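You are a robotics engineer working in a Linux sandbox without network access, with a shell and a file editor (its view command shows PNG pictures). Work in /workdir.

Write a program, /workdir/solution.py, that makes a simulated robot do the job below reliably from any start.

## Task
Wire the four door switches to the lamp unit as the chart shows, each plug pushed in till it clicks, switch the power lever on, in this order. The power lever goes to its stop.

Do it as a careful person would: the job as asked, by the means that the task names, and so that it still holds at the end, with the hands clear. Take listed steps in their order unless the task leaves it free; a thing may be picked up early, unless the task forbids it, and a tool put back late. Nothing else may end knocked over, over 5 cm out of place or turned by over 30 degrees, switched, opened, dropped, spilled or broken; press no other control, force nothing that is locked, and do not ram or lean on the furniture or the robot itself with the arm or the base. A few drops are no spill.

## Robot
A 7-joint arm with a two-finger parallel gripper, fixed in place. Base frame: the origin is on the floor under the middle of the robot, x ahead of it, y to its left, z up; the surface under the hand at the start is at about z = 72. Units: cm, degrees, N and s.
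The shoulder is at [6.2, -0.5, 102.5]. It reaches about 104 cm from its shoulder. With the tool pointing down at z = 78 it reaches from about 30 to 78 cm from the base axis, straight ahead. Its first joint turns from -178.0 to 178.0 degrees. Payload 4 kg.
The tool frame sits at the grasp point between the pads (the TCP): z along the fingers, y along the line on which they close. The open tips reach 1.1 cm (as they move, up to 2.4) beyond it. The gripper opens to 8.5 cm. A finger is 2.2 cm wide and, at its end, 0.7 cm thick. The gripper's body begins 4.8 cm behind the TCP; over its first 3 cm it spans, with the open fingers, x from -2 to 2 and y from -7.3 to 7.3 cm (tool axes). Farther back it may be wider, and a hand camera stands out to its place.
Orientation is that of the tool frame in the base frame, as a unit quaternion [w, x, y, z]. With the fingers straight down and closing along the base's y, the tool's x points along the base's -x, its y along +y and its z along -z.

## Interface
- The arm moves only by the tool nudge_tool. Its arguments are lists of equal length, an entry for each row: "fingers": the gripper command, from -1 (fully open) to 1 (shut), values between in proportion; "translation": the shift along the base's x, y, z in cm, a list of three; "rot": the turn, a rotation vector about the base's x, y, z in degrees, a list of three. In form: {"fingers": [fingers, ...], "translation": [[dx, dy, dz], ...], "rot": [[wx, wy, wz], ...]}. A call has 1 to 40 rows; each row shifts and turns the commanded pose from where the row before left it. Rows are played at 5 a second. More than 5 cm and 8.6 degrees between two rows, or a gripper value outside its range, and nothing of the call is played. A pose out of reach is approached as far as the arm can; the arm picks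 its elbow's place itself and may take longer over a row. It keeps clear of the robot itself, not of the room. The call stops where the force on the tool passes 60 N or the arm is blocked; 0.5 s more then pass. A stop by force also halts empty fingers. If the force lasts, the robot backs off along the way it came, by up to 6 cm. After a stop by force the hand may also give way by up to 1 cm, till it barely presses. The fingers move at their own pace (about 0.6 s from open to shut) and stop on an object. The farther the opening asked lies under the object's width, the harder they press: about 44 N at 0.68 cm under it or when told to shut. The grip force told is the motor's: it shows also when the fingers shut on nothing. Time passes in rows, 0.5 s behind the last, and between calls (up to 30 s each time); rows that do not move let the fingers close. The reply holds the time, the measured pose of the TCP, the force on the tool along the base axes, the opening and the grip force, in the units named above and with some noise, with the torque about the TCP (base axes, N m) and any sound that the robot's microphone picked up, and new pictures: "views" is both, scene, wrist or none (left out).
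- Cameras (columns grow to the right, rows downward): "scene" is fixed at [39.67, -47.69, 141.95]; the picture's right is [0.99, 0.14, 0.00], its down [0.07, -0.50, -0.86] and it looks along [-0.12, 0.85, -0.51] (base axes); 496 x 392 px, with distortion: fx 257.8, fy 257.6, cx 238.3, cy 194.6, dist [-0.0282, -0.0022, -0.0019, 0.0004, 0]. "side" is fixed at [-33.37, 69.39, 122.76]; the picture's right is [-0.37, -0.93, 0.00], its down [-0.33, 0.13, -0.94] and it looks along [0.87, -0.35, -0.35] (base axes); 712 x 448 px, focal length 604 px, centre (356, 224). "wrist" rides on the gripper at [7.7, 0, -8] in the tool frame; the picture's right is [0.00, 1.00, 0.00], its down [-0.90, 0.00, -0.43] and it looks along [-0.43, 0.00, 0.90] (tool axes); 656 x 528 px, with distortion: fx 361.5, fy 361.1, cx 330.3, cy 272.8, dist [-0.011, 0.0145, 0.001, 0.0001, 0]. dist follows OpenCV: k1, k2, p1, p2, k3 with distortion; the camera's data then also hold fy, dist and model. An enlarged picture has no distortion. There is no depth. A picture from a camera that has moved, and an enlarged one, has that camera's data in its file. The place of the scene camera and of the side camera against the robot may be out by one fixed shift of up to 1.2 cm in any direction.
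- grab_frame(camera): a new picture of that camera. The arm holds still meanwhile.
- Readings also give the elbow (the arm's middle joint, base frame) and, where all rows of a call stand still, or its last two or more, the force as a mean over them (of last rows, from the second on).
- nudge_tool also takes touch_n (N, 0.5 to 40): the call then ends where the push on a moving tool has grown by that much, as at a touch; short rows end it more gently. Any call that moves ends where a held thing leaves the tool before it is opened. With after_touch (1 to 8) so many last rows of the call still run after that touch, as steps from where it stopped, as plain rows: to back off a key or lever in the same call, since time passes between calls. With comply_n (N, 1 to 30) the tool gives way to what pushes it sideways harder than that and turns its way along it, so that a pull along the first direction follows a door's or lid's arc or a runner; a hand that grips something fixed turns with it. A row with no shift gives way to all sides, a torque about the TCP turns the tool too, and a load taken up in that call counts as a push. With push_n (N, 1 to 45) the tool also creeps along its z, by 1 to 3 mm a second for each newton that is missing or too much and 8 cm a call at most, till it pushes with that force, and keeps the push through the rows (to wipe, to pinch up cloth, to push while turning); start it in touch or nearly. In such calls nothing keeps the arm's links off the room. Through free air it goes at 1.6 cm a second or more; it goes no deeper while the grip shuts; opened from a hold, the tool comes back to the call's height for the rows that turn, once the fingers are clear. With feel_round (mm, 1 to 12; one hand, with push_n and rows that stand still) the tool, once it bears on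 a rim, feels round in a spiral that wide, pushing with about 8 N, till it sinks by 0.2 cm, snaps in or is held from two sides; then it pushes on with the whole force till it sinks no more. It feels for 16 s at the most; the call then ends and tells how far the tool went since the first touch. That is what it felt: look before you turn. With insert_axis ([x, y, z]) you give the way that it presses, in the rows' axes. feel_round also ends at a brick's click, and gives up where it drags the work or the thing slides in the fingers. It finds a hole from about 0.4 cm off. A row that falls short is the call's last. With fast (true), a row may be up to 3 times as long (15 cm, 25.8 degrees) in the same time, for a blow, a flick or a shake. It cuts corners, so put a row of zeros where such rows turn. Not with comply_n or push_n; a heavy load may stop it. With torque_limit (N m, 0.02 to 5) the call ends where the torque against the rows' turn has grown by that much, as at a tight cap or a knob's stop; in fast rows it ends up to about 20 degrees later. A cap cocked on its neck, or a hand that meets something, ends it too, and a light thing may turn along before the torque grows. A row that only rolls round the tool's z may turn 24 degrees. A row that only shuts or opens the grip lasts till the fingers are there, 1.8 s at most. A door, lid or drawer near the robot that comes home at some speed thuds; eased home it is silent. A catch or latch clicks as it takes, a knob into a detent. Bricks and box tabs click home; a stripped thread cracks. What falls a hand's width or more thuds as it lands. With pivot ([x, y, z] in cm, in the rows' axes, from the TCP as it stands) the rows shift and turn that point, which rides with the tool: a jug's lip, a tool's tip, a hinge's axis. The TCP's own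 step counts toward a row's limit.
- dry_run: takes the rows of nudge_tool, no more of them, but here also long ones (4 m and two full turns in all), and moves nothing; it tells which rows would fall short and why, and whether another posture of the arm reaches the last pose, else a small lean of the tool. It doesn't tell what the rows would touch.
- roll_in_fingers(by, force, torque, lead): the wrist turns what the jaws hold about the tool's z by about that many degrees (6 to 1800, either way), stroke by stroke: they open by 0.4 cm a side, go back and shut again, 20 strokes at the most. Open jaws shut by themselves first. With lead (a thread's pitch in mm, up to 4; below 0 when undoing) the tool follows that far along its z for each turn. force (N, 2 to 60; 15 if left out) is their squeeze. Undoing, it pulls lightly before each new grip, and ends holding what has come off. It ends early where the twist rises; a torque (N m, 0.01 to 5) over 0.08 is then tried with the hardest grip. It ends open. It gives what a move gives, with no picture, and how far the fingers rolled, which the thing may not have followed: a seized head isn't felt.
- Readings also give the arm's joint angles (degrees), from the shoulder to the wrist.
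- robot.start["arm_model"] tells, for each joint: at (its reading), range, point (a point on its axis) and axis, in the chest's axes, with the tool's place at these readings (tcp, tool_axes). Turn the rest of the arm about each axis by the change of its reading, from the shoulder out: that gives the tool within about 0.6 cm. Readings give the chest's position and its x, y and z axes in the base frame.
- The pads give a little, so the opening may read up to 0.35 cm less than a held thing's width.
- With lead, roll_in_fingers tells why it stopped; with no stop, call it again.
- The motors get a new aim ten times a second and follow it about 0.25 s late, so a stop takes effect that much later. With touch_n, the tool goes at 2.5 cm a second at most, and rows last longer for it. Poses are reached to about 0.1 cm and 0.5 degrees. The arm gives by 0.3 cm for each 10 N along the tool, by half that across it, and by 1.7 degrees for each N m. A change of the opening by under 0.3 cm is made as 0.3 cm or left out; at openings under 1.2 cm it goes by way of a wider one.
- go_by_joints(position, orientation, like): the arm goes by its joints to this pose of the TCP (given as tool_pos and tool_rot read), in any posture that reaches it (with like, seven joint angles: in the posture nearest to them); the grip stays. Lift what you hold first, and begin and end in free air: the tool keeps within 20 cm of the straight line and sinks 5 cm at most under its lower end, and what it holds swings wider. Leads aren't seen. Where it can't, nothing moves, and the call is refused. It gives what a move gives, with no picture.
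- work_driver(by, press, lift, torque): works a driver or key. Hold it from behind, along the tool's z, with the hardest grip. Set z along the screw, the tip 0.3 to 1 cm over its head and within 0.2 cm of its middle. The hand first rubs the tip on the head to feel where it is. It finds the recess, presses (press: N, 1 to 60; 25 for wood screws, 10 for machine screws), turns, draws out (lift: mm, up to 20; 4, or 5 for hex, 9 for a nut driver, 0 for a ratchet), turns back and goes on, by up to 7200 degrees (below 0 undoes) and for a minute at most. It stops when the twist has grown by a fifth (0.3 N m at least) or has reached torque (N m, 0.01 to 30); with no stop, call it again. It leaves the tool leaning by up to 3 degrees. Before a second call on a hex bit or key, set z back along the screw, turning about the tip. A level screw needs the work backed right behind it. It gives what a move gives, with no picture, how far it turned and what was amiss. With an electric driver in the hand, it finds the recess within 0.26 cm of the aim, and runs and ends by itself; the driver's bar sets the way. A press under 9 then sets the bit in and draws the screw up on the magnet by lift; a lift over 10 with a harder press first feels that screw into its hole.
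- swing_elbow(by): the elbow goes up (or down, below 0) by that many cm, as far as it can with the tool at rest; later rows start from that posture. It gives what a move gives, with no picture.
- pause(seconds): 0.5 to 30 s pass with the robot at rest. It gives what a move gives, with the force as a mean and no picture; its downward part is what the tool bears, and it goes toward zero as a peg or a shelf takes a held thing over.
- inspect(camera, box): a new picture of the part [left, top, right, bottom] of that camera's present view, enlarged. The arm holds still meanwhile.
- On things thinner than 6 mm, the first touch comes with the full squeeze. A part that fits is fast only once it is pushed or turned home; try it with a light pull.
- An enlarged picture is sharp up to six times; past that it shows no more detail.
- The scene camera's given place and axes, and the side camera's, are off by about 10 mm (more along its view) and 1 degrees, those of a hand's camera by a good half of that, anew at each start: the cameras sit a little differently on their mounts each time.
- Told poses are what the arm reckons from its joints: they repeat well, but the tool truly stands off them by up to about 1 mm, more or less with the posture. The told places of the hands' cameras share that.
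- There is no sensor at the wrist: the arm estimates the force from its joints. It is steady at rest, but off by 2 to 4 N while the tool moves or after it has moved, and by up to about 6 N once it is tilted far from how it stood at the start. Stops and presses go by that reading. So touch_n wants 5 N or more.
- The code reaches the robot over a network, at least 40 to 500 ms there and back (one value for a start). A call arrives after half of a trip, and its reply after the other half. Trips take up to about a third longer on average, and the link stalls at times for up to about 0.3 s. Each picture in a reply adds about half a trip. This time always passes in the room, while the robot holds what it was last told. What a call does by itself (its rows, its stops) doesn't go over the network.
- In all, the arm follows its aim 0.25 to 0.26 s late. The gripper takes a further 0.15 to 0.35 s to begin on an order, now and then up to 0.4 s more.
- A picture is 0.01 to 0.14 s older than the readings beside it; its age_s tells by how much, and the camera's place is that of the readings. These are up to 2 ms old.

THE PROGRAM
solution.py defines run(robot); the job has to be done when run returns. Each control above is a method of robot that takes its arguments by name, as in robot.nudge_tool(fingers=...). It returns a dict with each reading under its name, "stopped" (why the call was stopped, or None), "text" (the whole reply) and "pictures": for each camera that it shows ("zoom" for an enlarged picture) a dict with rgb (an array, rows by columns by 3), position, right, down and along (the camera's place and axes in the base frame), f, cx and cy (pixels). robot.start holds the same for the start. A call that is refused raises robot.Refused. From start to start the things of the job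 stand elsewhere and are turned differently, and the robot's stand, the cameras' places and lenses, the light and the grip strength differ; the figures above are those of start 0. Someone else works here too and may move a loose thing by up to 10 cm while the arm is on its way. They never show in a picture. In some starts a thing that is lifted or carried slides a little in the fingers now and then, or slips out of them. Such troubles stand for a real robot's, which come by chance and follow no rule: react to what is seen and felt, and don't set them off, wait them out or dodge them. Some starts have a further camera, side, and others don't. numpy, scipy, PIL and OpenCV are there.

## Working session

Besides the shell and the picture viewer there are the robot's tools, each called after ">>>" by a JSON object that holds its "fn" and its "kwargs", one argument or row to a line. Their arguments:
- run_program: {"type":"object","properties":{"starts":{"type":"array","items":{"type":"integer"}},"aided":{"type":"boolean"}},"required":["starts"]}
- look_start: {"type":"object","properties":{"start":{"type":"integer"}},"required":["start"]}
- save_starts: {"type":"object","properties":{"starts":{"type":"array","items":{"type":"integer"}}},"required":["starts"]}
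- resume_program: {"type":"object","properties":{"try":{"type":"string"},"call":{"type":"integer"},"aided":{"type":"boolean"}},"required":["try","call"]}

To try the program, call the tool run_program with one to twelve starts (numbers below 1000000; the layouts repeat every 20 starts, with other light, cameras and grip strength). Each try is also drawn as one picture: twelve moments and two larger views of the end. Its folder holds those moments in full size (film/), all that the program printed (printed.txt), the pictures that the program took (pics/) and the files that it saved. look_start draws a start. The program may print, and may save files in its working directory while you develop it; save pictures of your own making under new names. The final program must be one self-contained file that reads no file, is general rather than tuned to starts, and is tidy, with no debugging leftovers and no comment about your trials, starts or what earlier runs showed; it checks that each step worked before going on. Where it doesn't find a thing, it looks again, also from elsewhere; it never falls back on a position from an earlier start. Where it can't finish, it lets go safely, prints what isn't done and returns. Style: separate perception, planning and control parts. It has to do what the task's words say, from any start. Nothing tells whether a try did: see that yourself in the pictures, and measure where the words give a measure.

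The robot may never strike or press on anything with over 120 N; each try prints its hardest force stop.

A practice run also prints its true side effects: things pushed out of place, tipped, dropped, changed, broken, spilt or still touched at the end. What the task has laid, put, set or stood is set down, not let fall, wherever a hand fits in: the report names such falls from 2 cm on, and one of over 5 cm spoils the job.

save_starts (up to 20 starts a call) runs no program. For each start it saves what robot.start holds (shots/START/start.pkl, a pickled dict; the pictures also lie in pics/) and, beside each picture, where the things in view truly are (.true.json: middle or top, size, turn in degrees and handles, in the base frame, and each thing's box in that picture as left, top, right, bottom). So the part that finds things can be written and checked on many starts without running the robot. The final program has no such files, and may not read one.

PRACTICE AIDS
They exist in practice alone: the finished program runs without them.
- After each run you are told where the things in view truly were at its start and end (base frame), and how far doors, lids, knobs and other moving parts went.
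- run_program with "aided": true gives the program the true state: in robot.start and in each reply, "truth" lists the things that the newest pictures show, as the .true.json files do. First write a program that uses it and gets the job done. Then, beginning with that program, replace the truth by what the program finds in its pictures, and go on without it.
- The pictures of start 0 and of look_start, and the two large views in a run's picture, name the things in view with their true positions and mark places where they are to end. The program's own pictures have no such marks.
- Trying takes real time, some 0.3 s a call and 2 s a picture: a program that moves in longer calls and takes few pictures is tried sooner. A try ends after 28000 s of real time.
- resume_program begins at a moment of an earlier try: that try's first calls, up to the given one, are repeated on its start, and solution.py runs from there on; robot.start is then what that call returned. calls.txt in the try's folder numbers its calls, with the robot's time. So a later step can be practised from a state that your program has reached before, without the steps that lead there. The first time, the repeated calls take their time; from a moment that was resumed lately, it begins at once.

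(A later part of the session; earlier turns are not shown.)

```bash
cd /workdir && cat src/p2_station.py src/p3_leads.py
```

```text
# ======================================================================================
# Perception: the bench, the boxes and the chart
# ======================================================================================

def find_bench(shots):
    """A frame on the table's front edge, straight in front of the robot; None if no edge shows."""
    base = Station(Frame(vec(0, 0, TABLE_Z), 0.0))
    sheet = Sheet.level((-110, 110), (-110, 110), 0.0, 0.5)
    for shot in shots:
        view = View(shot, base)
        blue = (view.sample(view.maps["table"], sheet.points) > 0.5).astype(np.uint8)
        blue = cv2.morphologyEx(blue, cv2.MORPH_OPEN, sheet.disc(2.5))
        seen = cv2.erode((view.sample(view.grey, sheet.points) > 0).astype(np.uint8), sheet.disc(3.0))
        border = cv2.morphologyEx(blue, cv2.MORPH_GRADIENT, sheet.disc(1.0)) & blue & seen
        points = sheet.points[border > 0]
        if len(points) < 200:
            continue
        yaws = np.arange(-180.0, 180.0, 0.5)
        depths = points @ ahead(yaws).T
        edges = np.percentile(depths, 0.5, axis=0)
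        on_edge = (depths < edges + 0.8).sum(0) * (edges > 10)
        best = on_edge.argmax()
        if on_edge[best] > 30:
            return Frame(ahead(yaws[best]) * edges[best] + TABLE_Z * UP, yaws[best])
    return None


def row_of_four(places):
    """The middle and the yaw of four places that stand in a row as the sockets do, or None."""
    best, found = 0.9, None
    for first, last in combinations(sorted(places, key=lambda p: p[0]), 2):
        length = norm(last - first)
        if abs(length - np.ptp(SOCKET_X)) > 1.2 or abs(last[1] - first[1]) > 0.5 * length:
            continue
        wanted = np.linspace(first, last, 4)
        miss = norm(wanted[:, None] - places[None]).min(1).max()
        if miss < best:
            across = last - first
            best, found = miss, (wanted.mean(0), np.degrees(np.arctan2(across[1], across[0])))
    return found


def find_boxes(view):
    """Rough frames of the boxes in view: the lamp unit by its lamps, the door box by its switches."""
    boxes = {}
    for name, mark, (y, z), width, area in (("lamp", "orange", LAMP_ROW, 0.3, (0.25, 2.5)),
                                            ("door", "black", SWITCH_ROW, 1.3, (6.0, 18.0))):
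        sheet = Sheet.level((-60, 60), (-10, 60), z, 0.12)
        mask = (view.sample(view.maps[mark] * view.clear, sheet.points) > 0.5).astype(np.uint8)
        if name == "door":
            mask = cv2.morphologyEx(mask, cv2.MORPH_CLOSE, sheet.disc(0.4))
        row = row_of_four(sheet.blobs(cv2.morphologyEx(mask, cv2.MORPH_OPEN, sheet.disc(width)), *area))
        if row is not None:
            boxes[name] = Frame(vec(*row[0]) - y * ahead(row[1]), row[1])
    return boxes


def hole_contrast(sheet, light):
    """How much darker than its frame a socket's hole would be at each cell."""
    def mean(width, height):
        return cv2.blur(light, (int(width / sheet.step) | 1, int(height / sheet.step) | 1))

    return (mean(2.1, 1.9) * 3.99 - mean(1.4, 1.2) * 1.68) / 2.31 - mean(0.9, 0.7)


def hole_middle(sheet, light, rough):
    """The middle of the dark hole near that place on the sheet, or None."""
    for _ in range(3):
        offset = np.abs(sheet.place(np.stack(np.indices(light.shape)[::-1], -1)) - rough)
        core = (offset < (0.35, 0.28)).all(-1)
        window = (offset < (0.8, 0.68)).all(-1)
        rim = (offset < (1.0, 0.9)).all(-1) & ~window
        if not core.any() or light[rim].min() <= 0:
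            return None
        dark, bright = np.median(light[core]), np.median(light[rim])
        if bright < 1.2 * dark:
            return None
        weight = ramp(light, 0.35 * dark + 0.65 * bright, 0.65 * dark + 0.35 * bright) * window
        rows, columns = np.indices(light.shape)
        rough = sheet.place([np.average(columns, weights=weight), np.average(rows, weights=weight)])
    return rough if 0.6 < weight.sum() * sheet.step ** 2 < 1.6 else None


def find_sockets(view, box, slack):
    """Where the box's sockets show, on the front that its frame gives: {index: point}."""
    sheet = Sheet.front(box, (-9 - slack, 9 + slack), (SOCKET_Z - 2 - slack, SOCKET_Z + 2 + slack), 0.05)
    light = view.sample(view.grey * (1 - view.fingers), sheet.points)
    seen = cv2.erode((light > 0).astype(np.uint8), sheet.disc(2.4))
    contrast = hole_contrast(sheet, np.log(light + 10)) * seen
    eased = cv2.dilate(contrast, sheet.disc(0.5))
    steps = np.arange(-slack, slack, 0.1)
    shifts = np.stack(np.meshgrid(steps, steps), -1).reshape(-1, 1, 2)
    places = np.stack([SOCKET_X, np.full(4, SOCKET_Z)], -1) + shifts
    best = places[(sheet.read(eased, places) + 0.1 * sheet.read(contrast, places)).sum(1).argmax()]
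    holes = {index: hole_middle(sheet, light, place) for index, place in enumerate(best)}
    return {index: box.outer(vec(hole[0], 0, hole[1])) for index, hole in holes.items() if hole is not None}


def centred_on_lamp(station):
    """The same station with the bench frame moved to the lamp unit."""
    lamp = station.boxes["lamp"]
    boxes = {name: Frame(lamp.inner(box.origin), box.yaw - lamp.yaw) for name, box in station.boxes.items()}
    frame = Frame(station.frame.outer(lamp.origin), station.frame.yaw + lamp.yaw)
    return Station(frame, boxes, lamp.inner(vec(0, station.edge))[1], station.mount)


def adjust(station, sightings):
    """Fit the boxes' frames, the table's height and the camera's mount to sightings of the sockets."""
    def varied(change):
        boxes = {name: Frame(box.origin + vec(x, y, change[6]), box.yaw + yaw)
                 for (name, box), (x, y, yaw) in zip(station.boxes.items(), change[7:].reshape(-1, 3))}
        return replace(station, boxes=boxes, mount=station.mount + change[:6])

    def misses(change):
        trial, rows = varied(change), []
        for shot, name, pixels in sightings:
            view = View(shot, trial)
            points = {index: trial.socket(name, index) for index in pixels}
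            rows += [(view.project(points[i]) - pixels[i]) / view.scale(points[i]) for i in pixels]
        return np.concatenate(rows)

    def with_priors(change):
        mount = (station.mount + change[:6]) / [0.6, 0.6, 0.6, 0.012, 0.012, 0.012]
        return np.concatenate([misses(change), 0.02 * mount, 0.02 * change[6:7], 0.001 * change[7:]])

    change = np.zeros(7 + 3 * len(station.boxes))
    for softness in (0.3, 0.04):
        change = least_squares(with_priors, change, loss="cauchy", f_scale=softness, x_scale="jac").x
    return centred_on_lamp(varied(change)), np.percentile(np.abs(misses(change)), 80)


def calibrate(station, shots):
    """Refine the station from shots of the sockets, two frontal ones first; also tells the misfit in cm."""
    for batch, slack in ((shots[:2], 1.9), (shots, 1.0), (shots, 0.3)):
        sightings = []
        for view, name in product([View(shot, station) for shot in batch], station.boxes):
            holes = find_sockets(view, station.boxes[name], slack)
            if len(holes) >= (2 if slack < 1.5 else 4):
                sightings.append((view.shot, name, {index: view.project(point) for index, point in holes.items()}))
        if not sightings:
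            return station, np.inf
        station, misfit = adjust(station, sightings)
    enough = all(sum(name == box for _, name, _ in sightings) >= 3 for box in station.boxes)
    return station, misfit if enough else np.inf


def glyph(ink):
    """The writing in a patch (positive where inked), cut out and brought to a standard size."""
    ink = ramp(ink, *np.percentile(ink, (30, 97)) + (0, 1e-3)).astype(np.float32)
    _, labels, stats, _ = cv2.connectedComponentsWithStats((ink > 0.5).astype(np.uint8))
    tall = np.flatnonzero(stats[1:, cv2.CC_STAT_HEIGHT] > 0.3 * ink.shape[0]) + 1
    if not len(tall):
        return np.zeros(32 * 32)
    rows, columns = np.nonzero(np.isin(labels, tall))
    cut = cv2.resize(ink[rows.min():rows.max() + 1, columns.min():columns.max() + 1], (32, 32))
    cut = cv2.GaussianBlur(cut, (0, 0), 1.0).ravel()
    cut -= cut.mean()
    return cut / (norm(cut) + 1e-6)


def socket_labels(view, name):
    """The writing over each of a box's sockets."""
    labels = []
    for x in SOCKET_X:
        sheet = Sheet.front(view.station.boxes[name], (x - 1.6, x + 1.6), (5.35, 7.05), 0.04)
        light = view.sample(view.grey, sheet.points)[::-1]
        labels.append(glyph(light if name == "lamp" else -light))
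    return np.array(labels)


def chart_bar(mask, sheet):
    """The left and the right end of the longest level bar in a mask, or None."""
    mask = cv2.morphologyEx((mask > 0.5).astype(np.uint8), cv2.MORPH_OPEN, sheet.disc(0.6))
    count, labels = cv2.connectedComponents(mask)
    longest, ends = 10.0, None
    for label in range(1, count):
        places = sheet.place(np.argwhere(labels == label)[:, ::-1])
        if np.ptp(places[:, 0]) > longest:
            slope, height = np.polyfit(places[:, 0], places[:, 1], 1)
            if abs(slope) < 0.5 and np.std(places[:, 1] - slope * places[:, 0]) < 0.8:
                xs = np.array([places[:, 0].min(), places[:, 0].max()])
                longest, ends = np.ptp(xs), np.stack([xs, height + slope * xs], -1)
    return ends


def chart_rows(light, sheet, bars, colours, labels):
    """Read the cells at both ends of the bars, given the rows' colours from the top down."""
    on_chart = [(end, row) for row, colour in enumerate(colours) if colour in bars for end in (0, 1)]
    on_sheet = np.concatenate([bars[colour] for colour in colours if colour in bars])
    to_sheet, _ = cv2.findHomography(np.float32(on_chart), np.float32(on_sheet))
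    if to_sheet is None:
        return 0.0, None
    wiring, worst = {colour: {} for colour in colours}, 1.0
    for name, middle in (("door", -0.172), ("lamp", 1.172)):
        written = []
        for row in range(4):
            cell = np.stack(np.meshgrid(middle + np.linspace(-0.14, 0.14, 80), row + np.linspace(-0.34, 0.34, 44)), -1)
            written.append(glyph(-sheet.read(light, cv2.perspectiveTransform(cell, to_sheet))))
        likeness = np.array(written) @ labels[name].T
        _, sockets = linear_sum_assignment(-likeness)
        worst = min(worst, likeness[range(4), sockets].min())
        for colour, index in zip(colours, sockets):
            wiring[colour][name] = int(index)
    return worst, wiring


def read_chart(view, labels):
    """The wiring as {colour: {box: socket index}}, or None if the chart does not read clearly."""
    sheet = Sheet(vec(0, 27, 0), vec(1, 0), vec(0, 0.45, 0.89), (-55, 32), (0, 40), 0.08)
    bars = {colour: chart_bar(view.sample(view.maps[colour], sheet.points), sheet)
            for colour in COLOURS if colour != "white"}
    if any(bar is None for bar in bars.values()):
        return None
    order = sorted(bars, key=lambda colour: -bars[colour][:, 1].mean())
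    light = view.sample(view.grey, sheet.points)
    readings = [chart_rows(light, sheet, bars, order[:row] + ["white"] + order[row:], labels) for row in range(4)]
    likeness, wiring = max(readings, key=lambda reading: reading[0])
    return wiring if likeness > 0.6 else None


# ======================================================================================
# Perception: plugs, cords and clutter
# ======================================================================================

def plug_parts():
    """The convex parts of a plug in its own frame, as they show: body, nose, boot and a stub of cord."""
    def ring(radius, y):
        return radius * ahead(np.arange(0, 360, 30))[:, [0, 2, 1]] + vec(0, y)

    def rounded(middle, size, radius):
        bulges = corners((0, 0, 0), (1, 1, 1))[1:]
        octant = np.array(size) / 2 - radius + radius * bulges / norm(bulges)[:, None]
        return (corners((-1, -1, -1), (1, 1, 1))[:, None] * octant).reshape(-1, 3) + vec(0, middle)

    return [rounded(0.0, BODY - vec(0.07, 0), 0.13),
            rounded(NOSE_TIP - NOSE[1] / 2 - 0.07, NOSE, 0.04),
            np.concatenate([ring(0.41, -BODY[1] / 2), ring(0.28, -BOOT_END)]),
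            np.concatenate([ring(CORD_RADIUS, -BOOT_END), ring(CORD_RADIUS, -BOOT_END - 0.7)])]


PLUG_PARTS = plug_parts()
PLUG_POINTS = np.concatenate(PLUG_PARTS)
PART_ENDS = np.cumsum([len(points) for points in PLUG_PARTS])[:-1]


class Patch:
    """The part of a view around one plug, against which poses of the plug are tried."""

    def __init__(self, view, colour, middle, per_cm, visible=None):
        self.view, self.per_cm = view, per_cm
        self.zoom = per_cm / view.scale(middle)
        self.side = int(9 * per_cm)
        self.corner = view.project(middle) - self.side / 2 / self.zoom
        shift = np.float32([[self.zoom, 0, -self.zoom * self.corner[0]], [0, self.zoom, -self.zoom * self.corner[1]]])
        layers = view.clear if visible is None else visible, view.maps[colour], view.maps["black"], view.maps["table"]
        self.visible, self.tinted, self.black, self.table = (
            cv2.warpAffine(layer, shift, (self.side, self.side)) for layer in layers)
        self.gains = [(2 * share - 1) * self.visible for share in (self.tinted, self.black)]

    def drawn(self, plug):
        """A label picture of the plug: 1 body, 2 nose, 3 boot, 4 cord."""
        pixels = (self.view.project(PLUG_POINTS @ plug.axes.T + plug.pos) - self.corner) * self.zoom
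        parts = np.split(np.clip(pixels * 16, -1e5, 1e5).round().astype(np.int32), PART_ENDS)
        labels = np.zeros((self.side, self.side), np.uint8)
        nose_nearest = (self.view.pos - plug.pos) @ plug.axes[:, 1] > BODY[1] / 2
        boot_nearest = (self.view.pos - plug.pos) @ plug.axes[:, 1] < -BODY[1] / 2
        for part in (3, 2, 0, 1) if nose_nearest else (1, 0, 2, 3) if boot_nearest else (3, 2, 1, 0):
            cv2.fillConvexPoly(labels, cv2.convexHull(parts[part]), part + 1, cv2.LINE_8, 4)
        return labels

    def score(self, plug):
        labels = self.drawn(plug)
        black = (labels == 2) | (labels == 3)
        return (self.gains[0][(labels > 0) & ~black].sum() + 1.5 * self.gains[1][black].sum()) / self.per_cm ** 2

    def likeness(self, plug):
        """From 0 to 1: how well the body, the black ends and the surroundings agree with this pose."""
        labels = self.drawn(plug)
        around = cv2.dilate((labels > 0).astype(np.uint8), np.ones((int(1.6 * self.per_cm),) * 2, np.uint8))

        def share(image, mask):
            return (image * self.visible)[mask].sum() / max(mask.sum(), 1)

        ends = share(self.black, (labels == 2) | (labels == 3))
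        ground = share(self.table, (around > 0) & (labels == 0))
        return share(self.tinted, labels == 1) * ramp(ends, -0.1, 0.6) * ramp(ground, 0.0, 0.3)


def climb(score, start, steps, rounds):
    """Pattern search for the highest score, halving the steps that many times."""
    best, steps = np.array(start, float), np.array(steps, float)
    top = score(best)
    moves = [np.diag(steps)[i] for i in np.flatnonzero(steps)]
    moves += [a + sign * b for a, b in combinations(moves, 2) for sign in (1, -1)] if len(moves) <= 3 else []
    for shrink in 0.5 ** np.arange(rounds):
        for _ in range(12):
            before = top
            for move, sign in product(moves, (shrink, -shrink)):
                value = score(best + sign * move)
                if value > top:
                    best, top = best + sign * move, value
            if top == before:
                break
    return best, top


def fit_lying(patch, guess, rounds):
    """The best pose near the guess for a plug that lies on the table, and its score."""
    def plug(values):
        return replace(guess, pos=vec(values[0], values[1], guess.pos[2]), yaw=wrap(values[2]))

    values, top = climb(lambda v: patch.score(plug(v)), [*guess.pos[:2], guess.yaw], [0.3, 0.3, 8], rounds)
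    return plug(values), top


def lying(place, yaw):
    return Plug(vec(place[0], place[1], BODY[2] / 2), yaw)


def distinct(plugs):
    kept = []
    for plug in sorted(plugs, key=lambda p: -p.match):
        if all(norm(plug.pos - other.pos) > 1.3 for other in kept):
            kept.append(plug)
    return kept


def find_plugs(view, colour, sheet, free):
    """The plugs of that colour that lie on the sheet's free cells, best match first."""
    tinted = view.sample(view.maps[colour] * view.clear, sheet.points + 0.9 * UP) * free
    tinted *= sheet.points[..., 1] > view.station.edge - 0.5
    solid = cv2.morphologyEx((tinted > 0.5).astype(np.uint8), cv2.MORPH_CLOSE, sheet.disc(0.5))
    depth = cv2.distanceTransform(solid, cv2.DIST_L2, 5) * sheet.step
    wide = cv2.dilate((depth > 2.2).astype(np.uint8), sheet.disc(7.0))
    filled = cv2.GaussianBlur(solid.astype(np.float32), (0, 0), 0.6 / sheet.step) * (depth > 0.55) * (wide == 0)
    plugs = []
    for _ in range(14):
        if filled.max() < 0.6:
            break
        row, column = np.unravel_index(filled.argmax(), filled.shape)
        cv2.circle(filled, (int(column), int(row)), int(1.3 / sheet.step), 0, -1)
        seed = sheet.place([column, row])
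        patch = Patch(view, colour, lying(seed, 0).pos, 12)
        guesses = sorted((lying(seed, yaw) for yaw in range(0, 360, 20)), key=patch.score)[-3:]
        plug, _ = max((fit_lying(patch, guess, 2) for guess in guesses), key=lambda fit: fit[1])
        plugs.append(replace(plug, match=patch.likeness(plug)))
    return distinct([plug for plug in plugs if plug.match > (0.6 if colour == "white" else 0.42)])


def refine_plug(view, colour, rough):
    """A plug's exact pose on the table, from a close view."""
    patch = Patch(view, colour, rough.pos, 36)
    plug, _ = fit_lying(patch, lying(rough.pos, rough.yaw), 5)
    return replace(plug, match=patch.likeness(plug))


def cord_strength(view, colour, sheet):
    """From -1 (surely not) through 0 (unseen) to 1: whether that colour's cord lies on each cell."""
    points = sheet.points + 1.5 * CORD_RADIUS * UP
    tinted = view.sample(view.maps[colour], points)
    if colour == "white":
        light = view.sample(view.rgb[..., 0].astype(np.float32), points)
        ridge = light - cv2.morphologyEx(light, cv2.MORPH_OPEN, sheet.disc(0.9))
        tinted = tinted * ramp(ridge / (light + 1), 0.1, 0.3)
    return (2 * ramp(tinted, 0.05, 0.5) - 1) * view.sample(view.clear, points)


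def mosaic(views, sheet, layer):
    """One layer over the sheet, each cell taken from the view that shows it best."""
    result, best = np.zeros(sheet.points.shape[:2], np.float32), 0.0
    for view in views:
        quality = view.pos[2] / norm(sheet.points - view.pos) ** 2 * (view.sample(view.clear, sheet.points) > 0.99)
        result, best = np.where(quality > best, layer(view), result), np.maximum(quality, best)
    return result


def trace_cord(strength, sheet, start, yaw, step=0.5):
    """Follow a cord from a point along a yaw by beam search: its points, as far as it shows."""
    strength = cv2.GaussianBlur(cv2.dilate(strength, sheet.disc(0.45)), (0, 0), 0.2 / sheet.step)
    bends = np.linspace(-28, 28, 9)
    paths, yaws, scores = start[None, None] * FLAT, np.array([yaw], float), np.zeros(1)
    best, top = paths[0], 0.0
    for _ in range(int(CORD_LENGTH / step)):
        yaws = (yaws[:, None] + bends).ravel()
        tips = np.repeat(paths[:, -1], len(bends), 0) + step * ahead(yaws)
        gain = sheet.read(strength, tips, -1.0) - 0.1 - np.tile((bends / 25) ** 2, len(paths))
        scores = np.repeat(scores, len(bends)) + gain
        order = np.argsort(-scores)
        _, first = np.unique(np.c_[tips[order, :2] / 0.3, yaws[order] / 10].round(), axis=0, return_index=True)
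        keep = order[np.sort(first)[:300]]
        paths = np.concatenate([paths[keep // len(bends)], tips[keep, None]], 1)
        yaws, scores = yaws[keep], scores[keep]
        if scores[0] > top:
            best, top = paths[0], scores[0]
    return best


def locate_cord(view, colour, place, yaw):
    """The exact place and yaw of the piece of cord near that place, or None."""
    sheet = Sheet.level((place[0] - 4, place[0] + 4), (place[1] - 4, place[1] + 4), 0.0, 0.06)
    strength = cv2.GaussianBlur(cord_strength(view, colour, sheet), (0, 0), 0.15 / sheet.step)
    shifts, turns = (grid.ravel() for grid in np.meshgrid(np.arange(-1.6, 1.61, 0.05), np.arange(-36, 37, 3)))
    middles = place * FLAT + shifts[:, None] * ahead(yaw + 90)
    lines = middles[:, None] + np.linspace(-1.2, 1.2, 13)[:, None] * ahead(yaw + turns)[:, None]
    scores = sheet.read(strength, lines).mean(1)
    best = (scores - 0.1 * np.abs(shifts)).argmax()
    return (middles[best], yaw + turns[best]) if scores[best] > 0.2 else None


def other_leads(view, colour):
    """How much each pixel looks like a piece of a lead of another colour."""
    maps = dict(view.maps, white=view.maps["white"] * ramp(view.maps["light"], 0.95, 1.1))
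    own = cv2.dilate(maps[colour], np.ones((5, 5), np.uint8))
    return np.maximum.reduce([maps[other] for other in COLOURS if other != colour]) * (1 - own) * view.clear


def clutter_seen(view, sheet):
    """Per cell: 1 where something bulky stands, 0 where the table is free, NaN where the view does not tell."""
    known = view.sample(view.clear, sheet.points) > 0.99
    free = np.maximum.reduce([view.maps[name] for name in ("table", "red", "yellow", "green")])
    free = (view.sample(free, sheet.points) > 0.5) & known
    _, labels, stats, _ = cv2.connectedComponentsWithStats(free.astype(np.uint8), connectivity=4)
    free &= stats[labels, cv2.CC_STAT_AREA] * sheet.step ** 2 > 9
    bulky = cv2.morphologyEx((known & ~free).astype(np.uint8), cv2.MORPH_OPEN, sheet.disc(3.8)) > 0
    doubtful = cv2.morphologyEx((~free).astype(np.uint8), cv2.MORPH_OPEN, sheet.disc(3.8)) > 0
    on_table = sheet.points[..., 1] > view.station.edge + 0.5
    return np.where(bulky, 1.0, np.where(doubtful | ~known, np.nan, 0.0)) * on_table


@dataclass
class Scene:
    """What the newest views show of the table."""
    sheet: Sheet
    clutter: np.ndarray
    views: list = field(default_factory=list)
    plugs: dict = field(default_factory=lambda: {colour: [] for colour in COLOURS})
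    seen: np.ndarray = None

    @classmethod
    def empty(cls, station):
        left, right = station.row_span()
        sheet = Sheet.level((left - 26, right + 26), (station.edge - 4, 36), 0.0, 0.15)
        return cls(sheet, np.zeros(sheet.points.shape[:2], np.float32))

    def renewed(self):
        """A scene in which only the standing clutter is remembered."""
        return Scene(self.sheet, self.clutter)

    def add(self, view):
        self.views.append(view)
        found = clutter_seen(view, self.sheet)
        self.seen = found if self.seen is None else np.fmin(self.seen, found)
        self.clutter = np.where(np.isnan(self.seen), self.clutter, self.seen).astype(np.float32)
        free = cv2.dilate(self.clutter, self.sheet.disc(1.0)) < 0.5
        for colour in COLOURS:
            self.plugs[colour] = distinct(self.plugs[colour] + find_plugs(view, colour, self.sheet, free))

    def cord(self, colour):
        return mosaic(self.views, self.sheet, lambda view: cord_strength(view, colour, self.sheet))

    def others(self, plug):
        return [other for plugs in self.plugs.values() for other in plugs if norm(other.pos - plug.pos) > 1.2]


def outlines(view, plug):
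    """For the body, the nose and the boot of a plug seen from behind: pixels on its visible outline, and normals."""
    pixels = np.split(view.project(PLUG_POINTS @ plug.axes.T + plug.pos).astype(np.float32), PART_ENDS)
    hulls = [cv2.convexHull(part)[:, 0] for part in pixels]
    sides = [np.roll(hull, -1, 0) - hull for hull in hulls]
    normals = [side[:, ::-1] * (1, -1) / (norm(side)[:, None] + 1e-6) for side in sides]
    found = []
    for part, cover in ((0, 2), (1, 0), (2, 3)):
        runs = np.r_[0, np.cumsum(norm(sides[part]))]
        steps = np.linspace(0, runs[-1], 80, endpoint=False)
        index = np.searchsorted(runs, steps, "right") - 1
        points = hulls[part][index] + sides[part][index] * ((steps - runs[index]) / np.diff(runs)[index])[:, None]
        free = ((points[:, None] - hulls[cover]) * normals[cover]).sum(-1).max(1) > 2.0
        found.append((points[free], normals[part][index][free]))
    return found


def held_plug(view, colour, expected):
    """The pose of the plug in the fingers, fitted to the edges in an enlarged view; None if it does not show."""
    sight = (expected.pos - view.pos) / norm(expected.pos - view.pos)
    sideways = ahead(expected.yaw - 90)
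    axes = np.array([np.cross(sideways, sight), sight, sideways])

    def plug(values):
        return Plug(expected.pos + values[:3] @ axes, expected.yaw, *values[3:])

    def scorer(blur):
        image = cv2.GaussianBlur(np.sqrt(view.rgb.astype(np.float32)), (0, 0), blur)

        def score(values):
            total = -0.05 * norm(values[:2]) ** 2 - 2e-5 * norm(values[3:]) ** 2
            for (points, normals), weight in zip(outlines(view, plug(values)), (1.0, 0.5, 0.6)):
                if len(points):
                    pairs = np.float32([points - blur * normals, points + blur * normals])
                    inner, outer = cv2.remap(image, pairs, None, cv2.INTER_LINEAR)
                    total += weight * (np.tanh(norm(inner - outer) / 4) - 0.25).sum() / 80
            return total

        return score

    rough, finer, finest = scorer(4.0), scorer(3.0), scorer(1.3)
    along, aside = np.arange(-0.6, 0.61, 0.1), np.arange(-0.3, 0.31, 0.06)
    _, _, aside, _, roll = max(np.array(list(product(along, [0], aside, [0], range(-24, 25, 6)))), key=rough)
    starts = sorted(np.array(list(product(along, (-0.5, 0, 0.5), [aside], range(-24, 25, 6), [roll]))), key=rough)
    fits = [climb(finer, start, [0.06, 0.3, 0.05, 3, 4], 2)[0] for start in starts[-4:]]
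    seen = plug(max((climb(finest, fit, [0.02, 0.12, 0.02, 1.5, 1.5], 3) for fit in fits), key=lambda fit: fit[1])[0])
    top = seen.pos + np.mgrid[-0.5:0.6:0.25, -1:1.1:0.25].T @ seen.axes.T[:2] + BODY[2] / 2 * seen.axes[:, 2]
    return seen if view.sample(view.maps[colour], top).mean() > 0.4 else None


def between_fingers(view, colour, pose, opening):
    """Whether a piece of another lead lies where the fingers will come down and close."""
    x, y = np.meshgrid(np.arange(-1.3, 1.3, 0.1), np.arange(-opening / 2 - 0.6, opening / 2 + 0.6, 0.1))
    points = pose.outer(np.stack([x, y, 0 * x + fingertip_reach(opening)], -1)) * FLAT + 0.3 * UP
    return view.sample(other_leads(view, colour), points).sum() * 0.01 > 0.12


def seated_depth(view, colour, socket, yaw):
    """How far the plug at a socket stands out from being home, and how well it shows there."""
    def plug(values):
        return Plug(socket - (BODY[1] / 2 + values[0]) * ahead(yaw) + values[1] * ahead(yaw - 90), yaw)

    patch = Patch(view, colour, plug([0, 0]).pos, 36, 1.0 - view.fingers.astype(np.float32))

    def shares(values):
        labels = patch.drawn(plug(values))
        return patch.tinted[labels == 1].mean(), patch.black[labels == 3].mean()

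    values, _ = climb(lambda v: sum(shares(v)) - 9 * (v[0] < -0.25 or abs(v[1]) > 0.3), [0.2, 0.0], [0.3, 0.1], 4)
    return values[0], min(shares(values))


def lever_lean(view):
    """How far to the right of its pivot the lever's red handle shows, or None."""
    sheet = Sheet.level((-3.5, 3.5), (LEVER_PIVOT[1] - 2, LEVER_PIVOT[1] + 2), FITTINGS_TOP - 0.6, 0.08)
    red = view.sample(view.maps["red"], sheet.points)
    return np.average(sheet.points[..., 0], weights=red) if red.sum() * sheet.step ** 2 > 0.4 else None
```

```bash
cd /workdir && cat src/p4_plan.py
```

```text
# ======================================================================================
# Planning
# ======================================================================================

TRAVEL_Z = 15.0         # the TCP's height at which the empty hand clears all on the bench
CARRY_Z = 3.5           # a carried plug's height
HURDLE_Z = 8.0          # its height over the cords that hang from the sockets
LANE_Y = -10.0          # where plugs are carried along the fronts of the boxes
PAD_SETBACK = 0.45      # the pads' middle lies this far behind the middle of a plug's body
PINCH_OPENING = 1.7
ROLLS = (0, 8, -8, 14, -14, 20, -20)
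WRIST_REACH = (25.6, 70.5)
YAW_LIMIT = 168.0


class Joints:
    """A model of the arm's joints, which the robot always moves as little as it can."""
    ELBOW = 3
    ELBOW_BOUNDS = np.array([-4.5, -999.0, 100.0])      # it stays ahead of the robot's body and above the bench

    def __init__(self, start):
        model, chest, origin = start["arm_model"], np.array(start["chest axes"]), np.array(start["chest position"])
        self.zero, self.limits = np.array(model["at"]), np.array(model["range"])
        self.points, self.tcp = model["point"] @ chest + origin, model["tcp"] @ chest + origin
        self.axes, self.tool_axes = model["axis"] @ chest, (model["tool_axes"] @ chest).T

    def place(self, postures):
        """For each posture: the TCP, the tool's axes, and the joints' points and axes."""
        turn, shift = np.tile(np.eye(3), (len(postures), 1, 1)), np.zeros((len(postures), 3))
        points, axes = [], []
        for point, axis, angles in zip(self.points, self.axes, np.radians(postures - self.zero).T):
            points.append(turn @ point + shift)
            axes.append(turn @ axis)
            turn = turn @ Rot.from_rotvec(np.outer(angles, axis)).as_matrix()
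            shift = points[-1] - turn @ point
        return turn @ self.tcp + shift, turn @ self.tool_axes, np.stack(points, 1), np.stack(axes, 1)

    def approach(self, postures, pos, rot, steps):
        """The postures moved towards a pose of the base frame, and the room left to their limits in degrees."""
        for _ in range(steps):
            tcp, tool, points, axes = self.place(postures)
            miss = np.c_[(pos - tcp) / 30, (rot * Rot.from_matrix(tool).inv()).as_rotvec()]
            effect = np.concatenate([np.cross(axes, tcp[:, None] - points) / 30, axes], -1)
            change = (effect @ np.linalg.solve(effect.transpose(0, 2, 1) @ effect + 1e-4 * np.eye(6), miss[..., None]))
            postures = postures + np.degrees(change[..., 0] / np.maximum(1, 2 * norm(change[..., 0]))[:, None])
        room = np.minimum(postures - self.limits[:, 0], self.limits[:, 1] - postures)
        lost = (norm(miss) > 0.03) | (room[:, self.ELBOW] < 0.5)
        room[:, self.ELBOW] = 2 * (points[:, self.ELBOW] - self.ELBOW_BOUNDS).min(1)
        return postures, np.where(lost, -np.inf, room.min(1))

    def leeway(self, postures, frame, way):
        """For each posture, the least room to the limits while the tool follows the way."""
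        least = np.inf
        for pose in way:
            postures, room = self.approach(postures, frame.outer(pose.pos), frame.rot * pose.rot, 3)
            least = np.minimum(least, room)
        return least

    def postures(self, frame, pose):
        """A spread of postures that put the tool at the pose."""
        seeds = np.random.default_rng(0).uniform(*self.limits.T, (400, 7))
        target = frame.outer(pose.pos), frame.rot * pose.rot
        postures, room = self.approach(wrap(self.approach(seeds, *target, 30)[0]), *target, 1)
        return postures[room > 5]


def way_through(start, path, step, turn):
    """Poses from the start through the path, at most that many cm and degrees apart."""
    way = [start]
    for goal in path:
        angles = np.array([[pose.yaw, pose.pitch, pose.roll] for pose in (way[-1], goal)])
        count = int(max(norm(goal.pos - way[-1].pos) / step, norm(angles[1] - angles[0]) / turn)) + 1
        way += [Pose(pos, *angle) for pos, angle in
                zip(np.linspace(way[-1].pos, goal.pos, count + 1)[1:], np.linspace(*angles, count + 1)[1:])]
    return way


def overhead(start, goal):
    """The path up, over and down from one pose to another."""
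    return [pose.at_height(max(pose.pos[2], TRAVEL_Z)) for pose in (start, goal)] + [goal]


def reach_margin(station, pose):
    """By how many cm the wrist is neither too near the shoulder nor too far from it."""
    distance = norm(station.frame.outer(pose.outer(vec(0, 0, -TOOL_LENGTH))) - SHOULDER)
    return min(distance - WRIST_REACH[0], WRIST_REACH[1] - distance)


def looking_at(station, target, distance, yaw=0.0, pitch=0.0):
    """The pose from which the hand camera looks at the target, leaning more if the arm is too short."""
    for lean in np.arange(pitch, 46.0, 5.0):
        pose = Pose(np.zeros(3), yaw, lean)
        pose = replace(pose, pos=target - pose.outer(CAMERA_PLACE + distance * CAMERA_AXIS))
        if reach_margin(station, pose) > 1.0:
            break
    return pose


def calibration_poses(station):
    """Frontal views of each box first, then slanted ones, then one of both boxes."""
    fronts = [box.origin + SOCKET_Z * UP for box in sorted(station.boxes.values(), key=lambda b: b.origin[0])]
    poses = [looking_at(station, front, 23, 0, 10) for front in fronts]
    poses += [looking_at(station, fronts[side], 23, yaw, pitch)
              for side, yaw, pitch in ((1, -40, 30), (1, 40, 0), (0, 40, 30), (0, -40, 0))]
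    return poses + [looking_at(station, np.mean(fronts, 0), 31, 0, 10)]


def overview_targets(station):
    left, right = station.row_span()
    return [vec(left + 3, -8), vec(right - 4, -8), vec(left - 5, 11), vec(right + 4, 11),
            vec((left + right) / 2, -8), vec((left + right) / 2, 15)]


def wiring_order(wiring, scene, station):
    """Leads in front of the boxes come first, so that later ones lie on top; then the shorter run."""
    def rank(colour):
        behind = any(plug.pos[1] > 0 for plug in scene.plugs[colour][:2])
        return behind, norm(np.subtract(*[station.socket(*place) for place in wiring[colour].items()]))

    return sorted(wiring, key=rank)


def choices(plugs, places, station, crowded):
    """The plugs in the order of choice, each with the (box, index) that it should go to.

    The plug on the sockets' side leads, so that the other one is not twisted off its flat side.
    It goes to the far socket and draws the other after it, but only along a free lane.
    """
    def travel(plug, place):
        return abs(station.socket(*place)[0] - plug.pos[0])

    def socket_for(plug):
        nearest, *_, farthest = sorted(2 * places, key=lambda place: travel(plug, place))
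        return nearest if crowded or (plug.pos[1] > -4 and not station.in_front(plug.pos)) else farthest

    if len(plugs) == len(places) == 2:
        rightwards = ahead(np.mean([plug.yaw for plug in plugs]) - 90)
        pairs = zip(sorted(plugs, key=lambda plug: plug.pos @ rightwards),
                    sorted(places, key=lambda place: station.socket(*place)[0]))
        plugs = [plug for plug, _ in sorted(pairs, key=lambda pair: -travel(*pair))]
    return [(plug, socket_for(plug)) for plug in plugs]


def hand_points(opening):
    """Points on the surface of the fingers, the gripper's body, the wrist and the camera (tool frame)."""
    outline = finger_outline(opening)
    levels = np.arange(outline[0, 3], outline[-1, 3], -0.4)
    half, outer = (np.interp(-levels, -outline[:, 3], outline[:, column]) for column in (0, 2))
    points = [np.stack([x * half, y * outer, levels], -1) for x, y in product((-1, 0, 1), (-1, -0.5, 0, 0.5, 1))]
    circle = ahead(np.arange(0, 360, 30))
    points += [circle * (3.9 if z > -13 else 4.9) + z * UP for z in np.arange(-7.8, -36, -2.0)]
    points += [corners((x, -2, -10.5), (x + 2, 2, -5.8)) for x in (3.7, 5.7, 7.7)]
    return np.concatenate(points + [corners((-6.5, -2, -13), (-4, 2, -8))])


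def box_distance(points, low, high):
    """Signed distance from points to a box with these corners, in as many dimensions as the points have."""
    size = points.shape[-1]
    beyond = np.maximum(low[:size] - points, points - high[:size])
    return norm(np.maximum(beyond, 0)) + np.minimum(beyond.max(-1), 0)


def plug_distance(points, middle, yaw):
    """Distance on the table from points to the axis of a lying plug."""
    offset, axis = (points - middle)[..., :2], ahead(yaw)[..., :2]
    return norm(offset - np.clip((offset * axis).sum(-1), -BODY[1] / 2, BODY[1] / 2 + 0.6)[..., None] * axis)


class Room:
    """What the hand must keep clear of while it handles one lead: boxes, clutter and the other leads."""
    LOW_CLUTTER = 4.6       # height taken for clutter near the boxes; farther back it is taken as tall
    TALL_FROM_Y = 18.0

    def __init__(self, station, scene, filled, colour, places):
        self.station, self.scene, self.colour, self.places = station, scene, colour, places
        self.boxes = station.solids()
        sockets = [station.socket(*place) for place in filled]
        self.solids = self.boxes + [(at - vec(0.8, 4.5, SOCKET_Z), at + vec(0.8, 0, 0.7)) for at in sockets]
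        self.wired = [at[0] for at in sockets]
        self.wired_by_others = [at[0] for at, owner in zip(sockets, filled.values()) if owner != colour]
        tall = scene.sheet.points[..., 1] > self.TALL_FROM_Y
        self.low, self.tall = (scene.sheet.distances(scene.clutter * part > 0.5) for part in (~tall, tall))

    @cached_property
    def foreign(self):
        """Distances to the other leads."""
        sheet = self.scene.sheet
        seen = mosaic(self.scene.views, sheet, lambda v: v.sample(other_leads(v, self.colour), sheet.points + 0.3 * UP))
        return sheet.distances(seen > 0.3)

    @staticmethod
    def from_cords(points, sockets_x):
        """Distance on the table from the strip in which the cords of these sockets hang."""
        if not sockets_x:
            return np.full(points.shape[:-1], 99.0)
        return box_distance(points[..., :2], vec(min(sockets_x), -14), vec(max(sockets_x), 0))

    def clearance(self, pose, opening):
        points = pose.outer(hand_points(opening))
        low, tall = (self.scene.sheet.read(distances, points, 99.0) for distances in (self.low, self.tall))
        gaps = [box_distance(points, *solid) for solid in self.solids]
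        gaps += [np.maximum(low, points[:, 2] - self.LOW_CLUTTER), np.maximum(tall, points[:, 2] - 28)]
        return np.min(gaps)

    def in_the_way(self, plug):
        """Whether a plug in front of the boxes lies too near the hanging cords or a wall."""
        return self.station.in_front(plug.pos) and (self.from_cords(plug.pos, self.wired_by_others) < 4.5
                                                    or plan_grasp(self, plug) is None)

    def snags(self, points):
        """Which of the points on the table lie by a cord that hangs from a socket."""
        return (self.from_cords(points, self.wired_by_others) < 4) & (self.scene.sheet.read(self.foreign, points, 99.0) < 1.8)

    def allows(self, pose, opening, margin=0.35):
        return (abs(pose.yaw) <= YAW_LIMIT and reach_margin(self.station, pose) > 0
                and reach_margin(self.station, pose.at_height(TRAVEL_Z)) > -1
                and self.clearance(pose, opening) > margin)

    def trouble(self, middles, yaws, neighbours):
        """Roughly by how many cm plugs lying like this would miss being easy to pick up."""
        def around(half, back, front):
            return np.stack([middles + (x * ahead(yaws - 90) + y * ahead(yaws))[..., :2]
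                             for x, y in product((-half, 0, half), (back, front))])

        def worst(gaps, wanted):
            return np.maximum(wanted - gaps.min(0), 0)

        hand, fingers, read = around(4.6, -2.5, 1.5), around(2.0, -1.3, 0.8), self.scene.sheet.read
        radius = norm(middles - 4 * ahead(yaws)[..., :2] - self.station.frame.inner(SHOULDER)[:2])
        return (np.maximum(radius - 65, 0) + np.maximum(27 - radius, 0)
                + np.maximum(np.abs(wrap(yaws)) - 115, 0) / 15
                + 3 * np.maximum(self.station.edge + 4 - middles[..., 1], 0)
                + worst(np.min([box_distance(hand, *solid) for solid in self.solids], 0), 1.8)
                + worst(read(np.minimum(self.low, self.tall - 3), fingers), 2.5)
                + worst(read(self.foreign, fingers, 99.0), 1.2)
                + 0.4 * worst(self.from_cords(fingers, self.wired_by_others), 5.0)
                + sum(1.5 * worst(plug_distance(fingers, *neighbour), 2.2) for neighbour in neighbours))


@dataclass(frozen=True)
class Grasp:
    pose: Pose
    opening: float


def fingers_on(point, yaw, pitch, tip_height, roll=0.0, opening=0.0):
    """The pose whose axis runs through the point, with the fingertips' lowest edge at that height."""
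    pose, half = Pose(np.zeros(3), yaw, pitch, roll), vec(1.0, opening / 2 + 0.7)
    lowest = pose.outer(corners(-half, half) + fingertip_reach(BODY[0]) * UP)[:, 2].min()
    axis = pose.outer(UP)
    return replace(pose, pos=point + axis * (tip_height - lowest - point[2]) / axis[2])


def grasp_of(plug, pitch, roll, opening, tip_height=0.15):
    """Leaning fingers take a plug by its top edge on one side and low down on the other, and leave it unturned."""
    point = plug.along(-PAD_SETBACK) + abs(roll) / 90 * UP
    return Grasp(fingers_on(point, plug.yaw, pitch, tip_height - abs(roll) / 200, roll, opening), opening)


def fingers_clear(pose, opening, plugs):
    """Whether the fingertips come down beside all of these plugs."""
    tips = pose.outer([(x, side * (opening / 2 + y), fingertip_reach(opening) - 0.5)
                       for x, y, side in product((-1.1, 0, 1.1), (0, 0.8), (-1, 1))])
    return all(plug_distance(tips, plug.pos, plug.yaw).min() > BODY[0] / 2 + 0.1 for plug in plugs)


def plan_grasp(room, plug, rolls=ROLLS):
    """A grasp from which the plug can go straight into a socket, leaning away from a wall if need be; or None."""
    for roll, pitch, opening in product(rolls, (10, 15, 5, 20, 25, 0), (3.0, 2.3)):
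        grasp = grasp_of(plug, pitch, roll, opening)
        hold = Hold.of(grasp.pose, plug)
        if ((opening < 2.5 or abs(roll) < 10) and fingers_clear(grasp.pose, opening, room.scene.others(plug))
                and room.allows(grasp.pose, opening)
                and all(reach_margin(room.station, before_socket(room.station, place, hold, 1.0)) > 0
                        for place in room.places)):
            return grasp
    return None


def plan_pinch(room, point, yaw):
    """A pose for pinching the cord that runs through the point along that yaw, or None."""
    plugs = [plug for plugs in room.scene.plugs.values() for plug in plugs]
    headings = sorted((wrap(yaw), wrap(yaw + 180)), key=abs)
    for (pitch, skew), heading in product(((0, 0), (8, 0), (-8, 0), (15, 0), (8, 20), (8, -20), (22, 0),
                                           (15, 25), (15, -25)), headings):
        lowest = point * FLAT + CORD_RADIUS * UP + np.clip(pitch / 25, -0.8, 0.8) * ahead(heading + skew)
        pose = fingers_on(lowest, heading + skew, pitch, 0.0)
        if room.allows(pose, PINCH_OPENING, 0.5) and fingers_clear(pose, PINCH_OPENING, plugs):
            return pose
    return None


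def trailed(chain, pulls, solids):
    """Where a chain of points ends up when its first point is pulled straight by each of these shifts."""
    lengths = norm(np.diff(chain, axis=0))
    points = np.repeat(chain[:, None], len(pulls), 1)
    for share in np.linspace(0, 1, 17)[1:]:
        points[0] = chain[0] + share * pulls
        for index, length in enumerate(lengths, 1):
            link = points[index] - points[index - 1]
            moved = points[index - 1] + link * np.minimum(1, length / (norm(link) + 1e-9))[:, None]
            for low, high in solids:
                exits = np.c_[low[:2] - 0.5 - moved, high[:2] + 0.5 - moved]
                inside = np.flatnonzero((exits[:, :2] < 0).all(1) & (exits[:, 2:] > 0).all(1))
                way = np.abs(exits[inside]).argmin(1)
                moved[inside, way % 2] += exits[inside, way]
            points[index] = moved
    return points


def dragged_plug(plug, cord, pulls, solids):
    """Middles and yaws of a plug after its cord, given from the plug outwards, is pulled at the far end."""
    chain = np.concatenate([cord[:0:-3], [plug.along(-BOOT_END), plug.along(1.2)]])[:, :2]
    hitch, tail = trailed(chain, pulls, solids)[-2:]
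    yaws = yaw_of(tail - hitch)
    return hitch + BOOT_END * ahead(yaws)[:, :2], yaws


@dataclass(frozen=True)
class Drag:
    point: np.ndarray       # on the cord
    yaw: float              # of the cord there
    pull: np.ndarray

    def path(self, pinch):
        lifted = pinch.moved(1.8 * UP)
        return [lifted, lifted.moved(self.pull), pinch.moved(self.pull + 0.6 * UP)]


def plan_drag(room, aim, plug, cord, partner, anchor, tried):
    """The pull on the cord that best frees the plug for the aim's room. The cord ends in a lying plug or a socket."""
    ways = np.array([length * ahead(yaw) for length in (4, 6, 9, 12, 16, 21) for yaw in range(0, 360, 20)])
    footprints, shares = room.boxes[::2], np.linspace(0.1, 1, 14)[:, None, None]
    standing = [(other.pos[:2], other.yaw) for other in room.scene.others(plug) if other is not partner]
    options = []
    for index in range(4, min(len(cord) - 2, 56), 3):
        point, yaw = cord[index], yaw_of(cord[index + 2] - cord[index - 2])
        pose = plan_pinch(room, point, yaw)
        if pose is None:
            continue
        crowding = max(2.2 - room.scene.sheet.read(room.foreign, point[None], 99.0)[0], 0)
        run = norm(np.diff(cord[:index + 1], axis=0)).sum()
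        middles, yaws = dragged_plug(plug, cord[:index + 1], ways[:, :2], footprints)
        cost = 0.04 * norm(ways) + 0.06 * run + 1.5 * sum(norm(point - earlier) < 2.5 for earlier in tried)
        cost += 4 * crowding + 0.03 * norm(middles - vec(np.mean(room.station.row_span()), LANE_Y)[:2])
        cost += 8 * room.snags(point + shares * ways).any(0) + 99 * (norm(middles - plug.pos[:2]) < 1.5)
        cost += 3 * room.snags(plug.pos[:2] + shares * (middles - plug.pos[:2])).any(0)
        for start in [point, plug.pos] + ([] if partner is None else [partner.pos]):
            cost += 8 * (room.scene.sheet.read(room.low, start + shares * (point + ways - start), 99.0) < 1.5).any(0)
        beside = []
        if partner is not None:
            beside = [dragged_plug(partner, cord[index:][::-1], ways[:, :2], footprints)]
            cost += 0.25 * aim.trouble(*beside[0], [])
        if anchor is not None:
            cost += 99 * (norm((point + ways - anchor) * FLAT) > CORD_LENGTH - run)
        cost += aim.trouble(middles, yaws, standing + beside) + 99 * (point[1] + ways[:, 1] < room.station.edge + 2)
        options += [(value, pose, Drag(point, yaw, way)) for value, way in zip(cost, ways) if value < 60]
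    for _, pose, drag in sorted(options, key=lambda option: option[0])[:400]:
        lifted, *rest = drag.path(pose)
        if all(room.allows(step, 0.5, 0.5) for step in way_through(lifted, rest, 2.5, 90)[::-1]):
            return drag
    return None


@dataclass(frozen=True)
class Hold:
    """How a plug sits in the hand: its middle in the tool frame, and the tool's lean at which it is level."""
    offset: np.ndarray
    pitch: float
    roll: float

    @classmethod
    def of(cls, pose, plug):
        return cls(pose.inner(plug.pos) * vec(1, 0, 1), pose.pitch - plug.pitch, pose.roll - plug.roll)

    def plug_at(self, pose):
        return Plug(pose.outer(self.offset), pose.yaw, pose.pitch - self.pitch, pose.roll - self.roll)

    def pose_for(self, middle, yaw, tilt=0.0, upright=False):
        pose = Pose(np.zeros(3), yaw, self.pitch + tilt, 0.0 if upright else self.roll)
        return replace(pose, pos=middle - pose.outer(self.offset))


def before_socket(station, place, hold, gap):
    """The pose that puts the held plug's nose this far in front of a socket."""
    yaw = station.boxes[place[0]].yaw
    return hold.pose_for(station.socket(*place) - (NOSE_TIP + gap) * ahead(yaw), yaw)


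def way_round(station, start, goal, towing):
    """Points on the table that lead round the boxes to a goal in front; widely, if a second plug is in tow."""
    left, right = station.row_span()
    x, y = start[:2]
    stops = [(x, y)]
    if y > -4 and not station.in_front(start):
        end, outward = (left, -1) if x < (left + right) / 2 else (right, 1)
        if left - 2 < x < right + 2 and y > BOX_SIZE[1]:
            stops.append((end + 5 * outward, BOX_SIZE[1] + 4))
        stops.append((end + 8 * outward, station.edge + 4.5) if towing else (end + 5.5 * outward, -7.0))
    x, y = stops[-1]
    if abs(goal[0] - x) > 8 and y > LANE_Y:
        stops.append((x + 4 * np.sign(goal[0] - x), LANE_Y))
    stops = np.array([vec(*stop) for stop in stops] + [goal * FLAT])
    return stops[np.r_[True, norm(np.diff(stops, axis=0)) > 1.0]]


def carrying(room, hold, point, yaws):
    """The pose that holds the plug over a point, at the first of the yaws in reach: low, but over what is wired."""
    height = CARRY_Z + (HURDLE_Z - CARRY_Z) * ramp(room.from_cords(point, room.wired), 9.0, 4.0)
    poses = (hold.pose_for(point + z * UP, yaw, tilt, upright=True)
             for z, yaw, tilt in product(np.arange(height, 14.0, 1.5), yaws, (0, -6, 6, -12, 12, -20, -28)))
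    return next((pose for pose in poses if reach_margin(room.station, pose) > 0 and room.clearance(pose, BODY[0]) > 1.4),
                hold.pose_for(point + HURDLE_Z * UP, yaws[-1], upright=True))


def carry_route(room, hold, plug, goal, goal_yaw):
    """Poses that carry a plug nose first where it can, so that its cord trails flat behind it."""
    off_the_wall = plug.pos + (plug.roll + hold.roll) / 6 * ahead(plug.yaw - 90)
    stops = way_round(room.station, off_the_wall, goal, len(room.wired) == len(room.wired_by_others))
    route = [carrying(room, hold, stops[0], [plug.yaw])]
    for start, end in zip(stops, stops[1:]):
        heading, length = yaw_of(end - start), norm(end - start)
        if abs(heading) > 140:
            heading = abs(heading) * np.sign(start[0] - goal[0])
        wanted = np.clip(goal_yaw, heading - 65, heading + 65) if length > 4 else route[-1].yaw
        for point in np.linspace(start, end, int(length / 3) + 3)[1:]:
            last = route[-1].yaw
            route.append(carrying(room, hold, point, np.linspace(np.clip(wanted, last - 75, last + 75), last, 4)))
    return route + [carrying(room, hold, stops[-1], [goal_yaw])]


def route_to_socket(room, hold, plug, place):
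    """The route along the lane to the front of a socket."""
    goal = vec(room.station.socket(*place)[0], LANE_Y + 1.5)
    return carry_route(room, hold, plug, goal, room.station.boxes[place[0]].yaw)


def approach_to(station, place, hold, start):
    """The path from the end of the route to just before the socket."""
    ready = before_socket(station, place, hold, 1.0)
    over = ready.at_height(max(start.pos[2], ready.pos[2] + 2))
    return [start.at_height(over.pos[2]), over, ready]


def spots_to_lay(room, plug, anchor, distance):
    """Free places with yaws for laying a held plug down about that far away, the best first."""
    left, right = room.station.row_span()
    x, y, turn = (grid.ravel() for grid in np.meshgrid(np.arange(left - 10, right + 9, 1.5), np.arange(-14.5, -5, 1.5),
                                                       np.arange(-90, 91, 30)))
    spots, yaws = np.stack([x, y, 0 * x], -1), plug.yaw + turn
    cost = room.trouble(spots[:, :2], yaws, [(other.pos[:2], other.yaw) for other in room.scene.others(plug)])
    cost += 0.15 * np.abs(norm((spots - plug.pos) * FLAT) - distance) + 0.006 * np.abs(turn)
    if anchor is not None:
        cord = (spots - BOOT_END * ahead(yaws) - anchor) * FLAT
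        cost += 99 * (norm(cord) > CORD_LENGTH - 5) + 0.006 * np.abs(wrap(yaws - yaw_of(cord)))
    return [(spots[index], yaws[index]) for index in np.argsort(cost)[:300]]


def plan_turn_over(room, plug, anchor):
    """For a plug on its side: a leaning grasp, and a route that ends leaning the other way; or None."""
    grasps = [grasp for grasp in (plan_grasp(room, plug, [roll]) for roll in (20, -20)) if grasp]
    for (spot, yaw), grasp in product(spots_to_lay(room, plug, anchor, 0.0), grasps):
        release = fingers_on(spot + UP, yaw, grasp.pose.pitch, 0.1, -1.6 * grasp.pose.roll, 2.0)
        if room.allows(release, grasp.opening, 0.6):
            return grasp, carry_route(room, Hold.of(grasp.pose, plug), plug, spot, yaw) + [release.moved(2 * UP)], release
    return None
```

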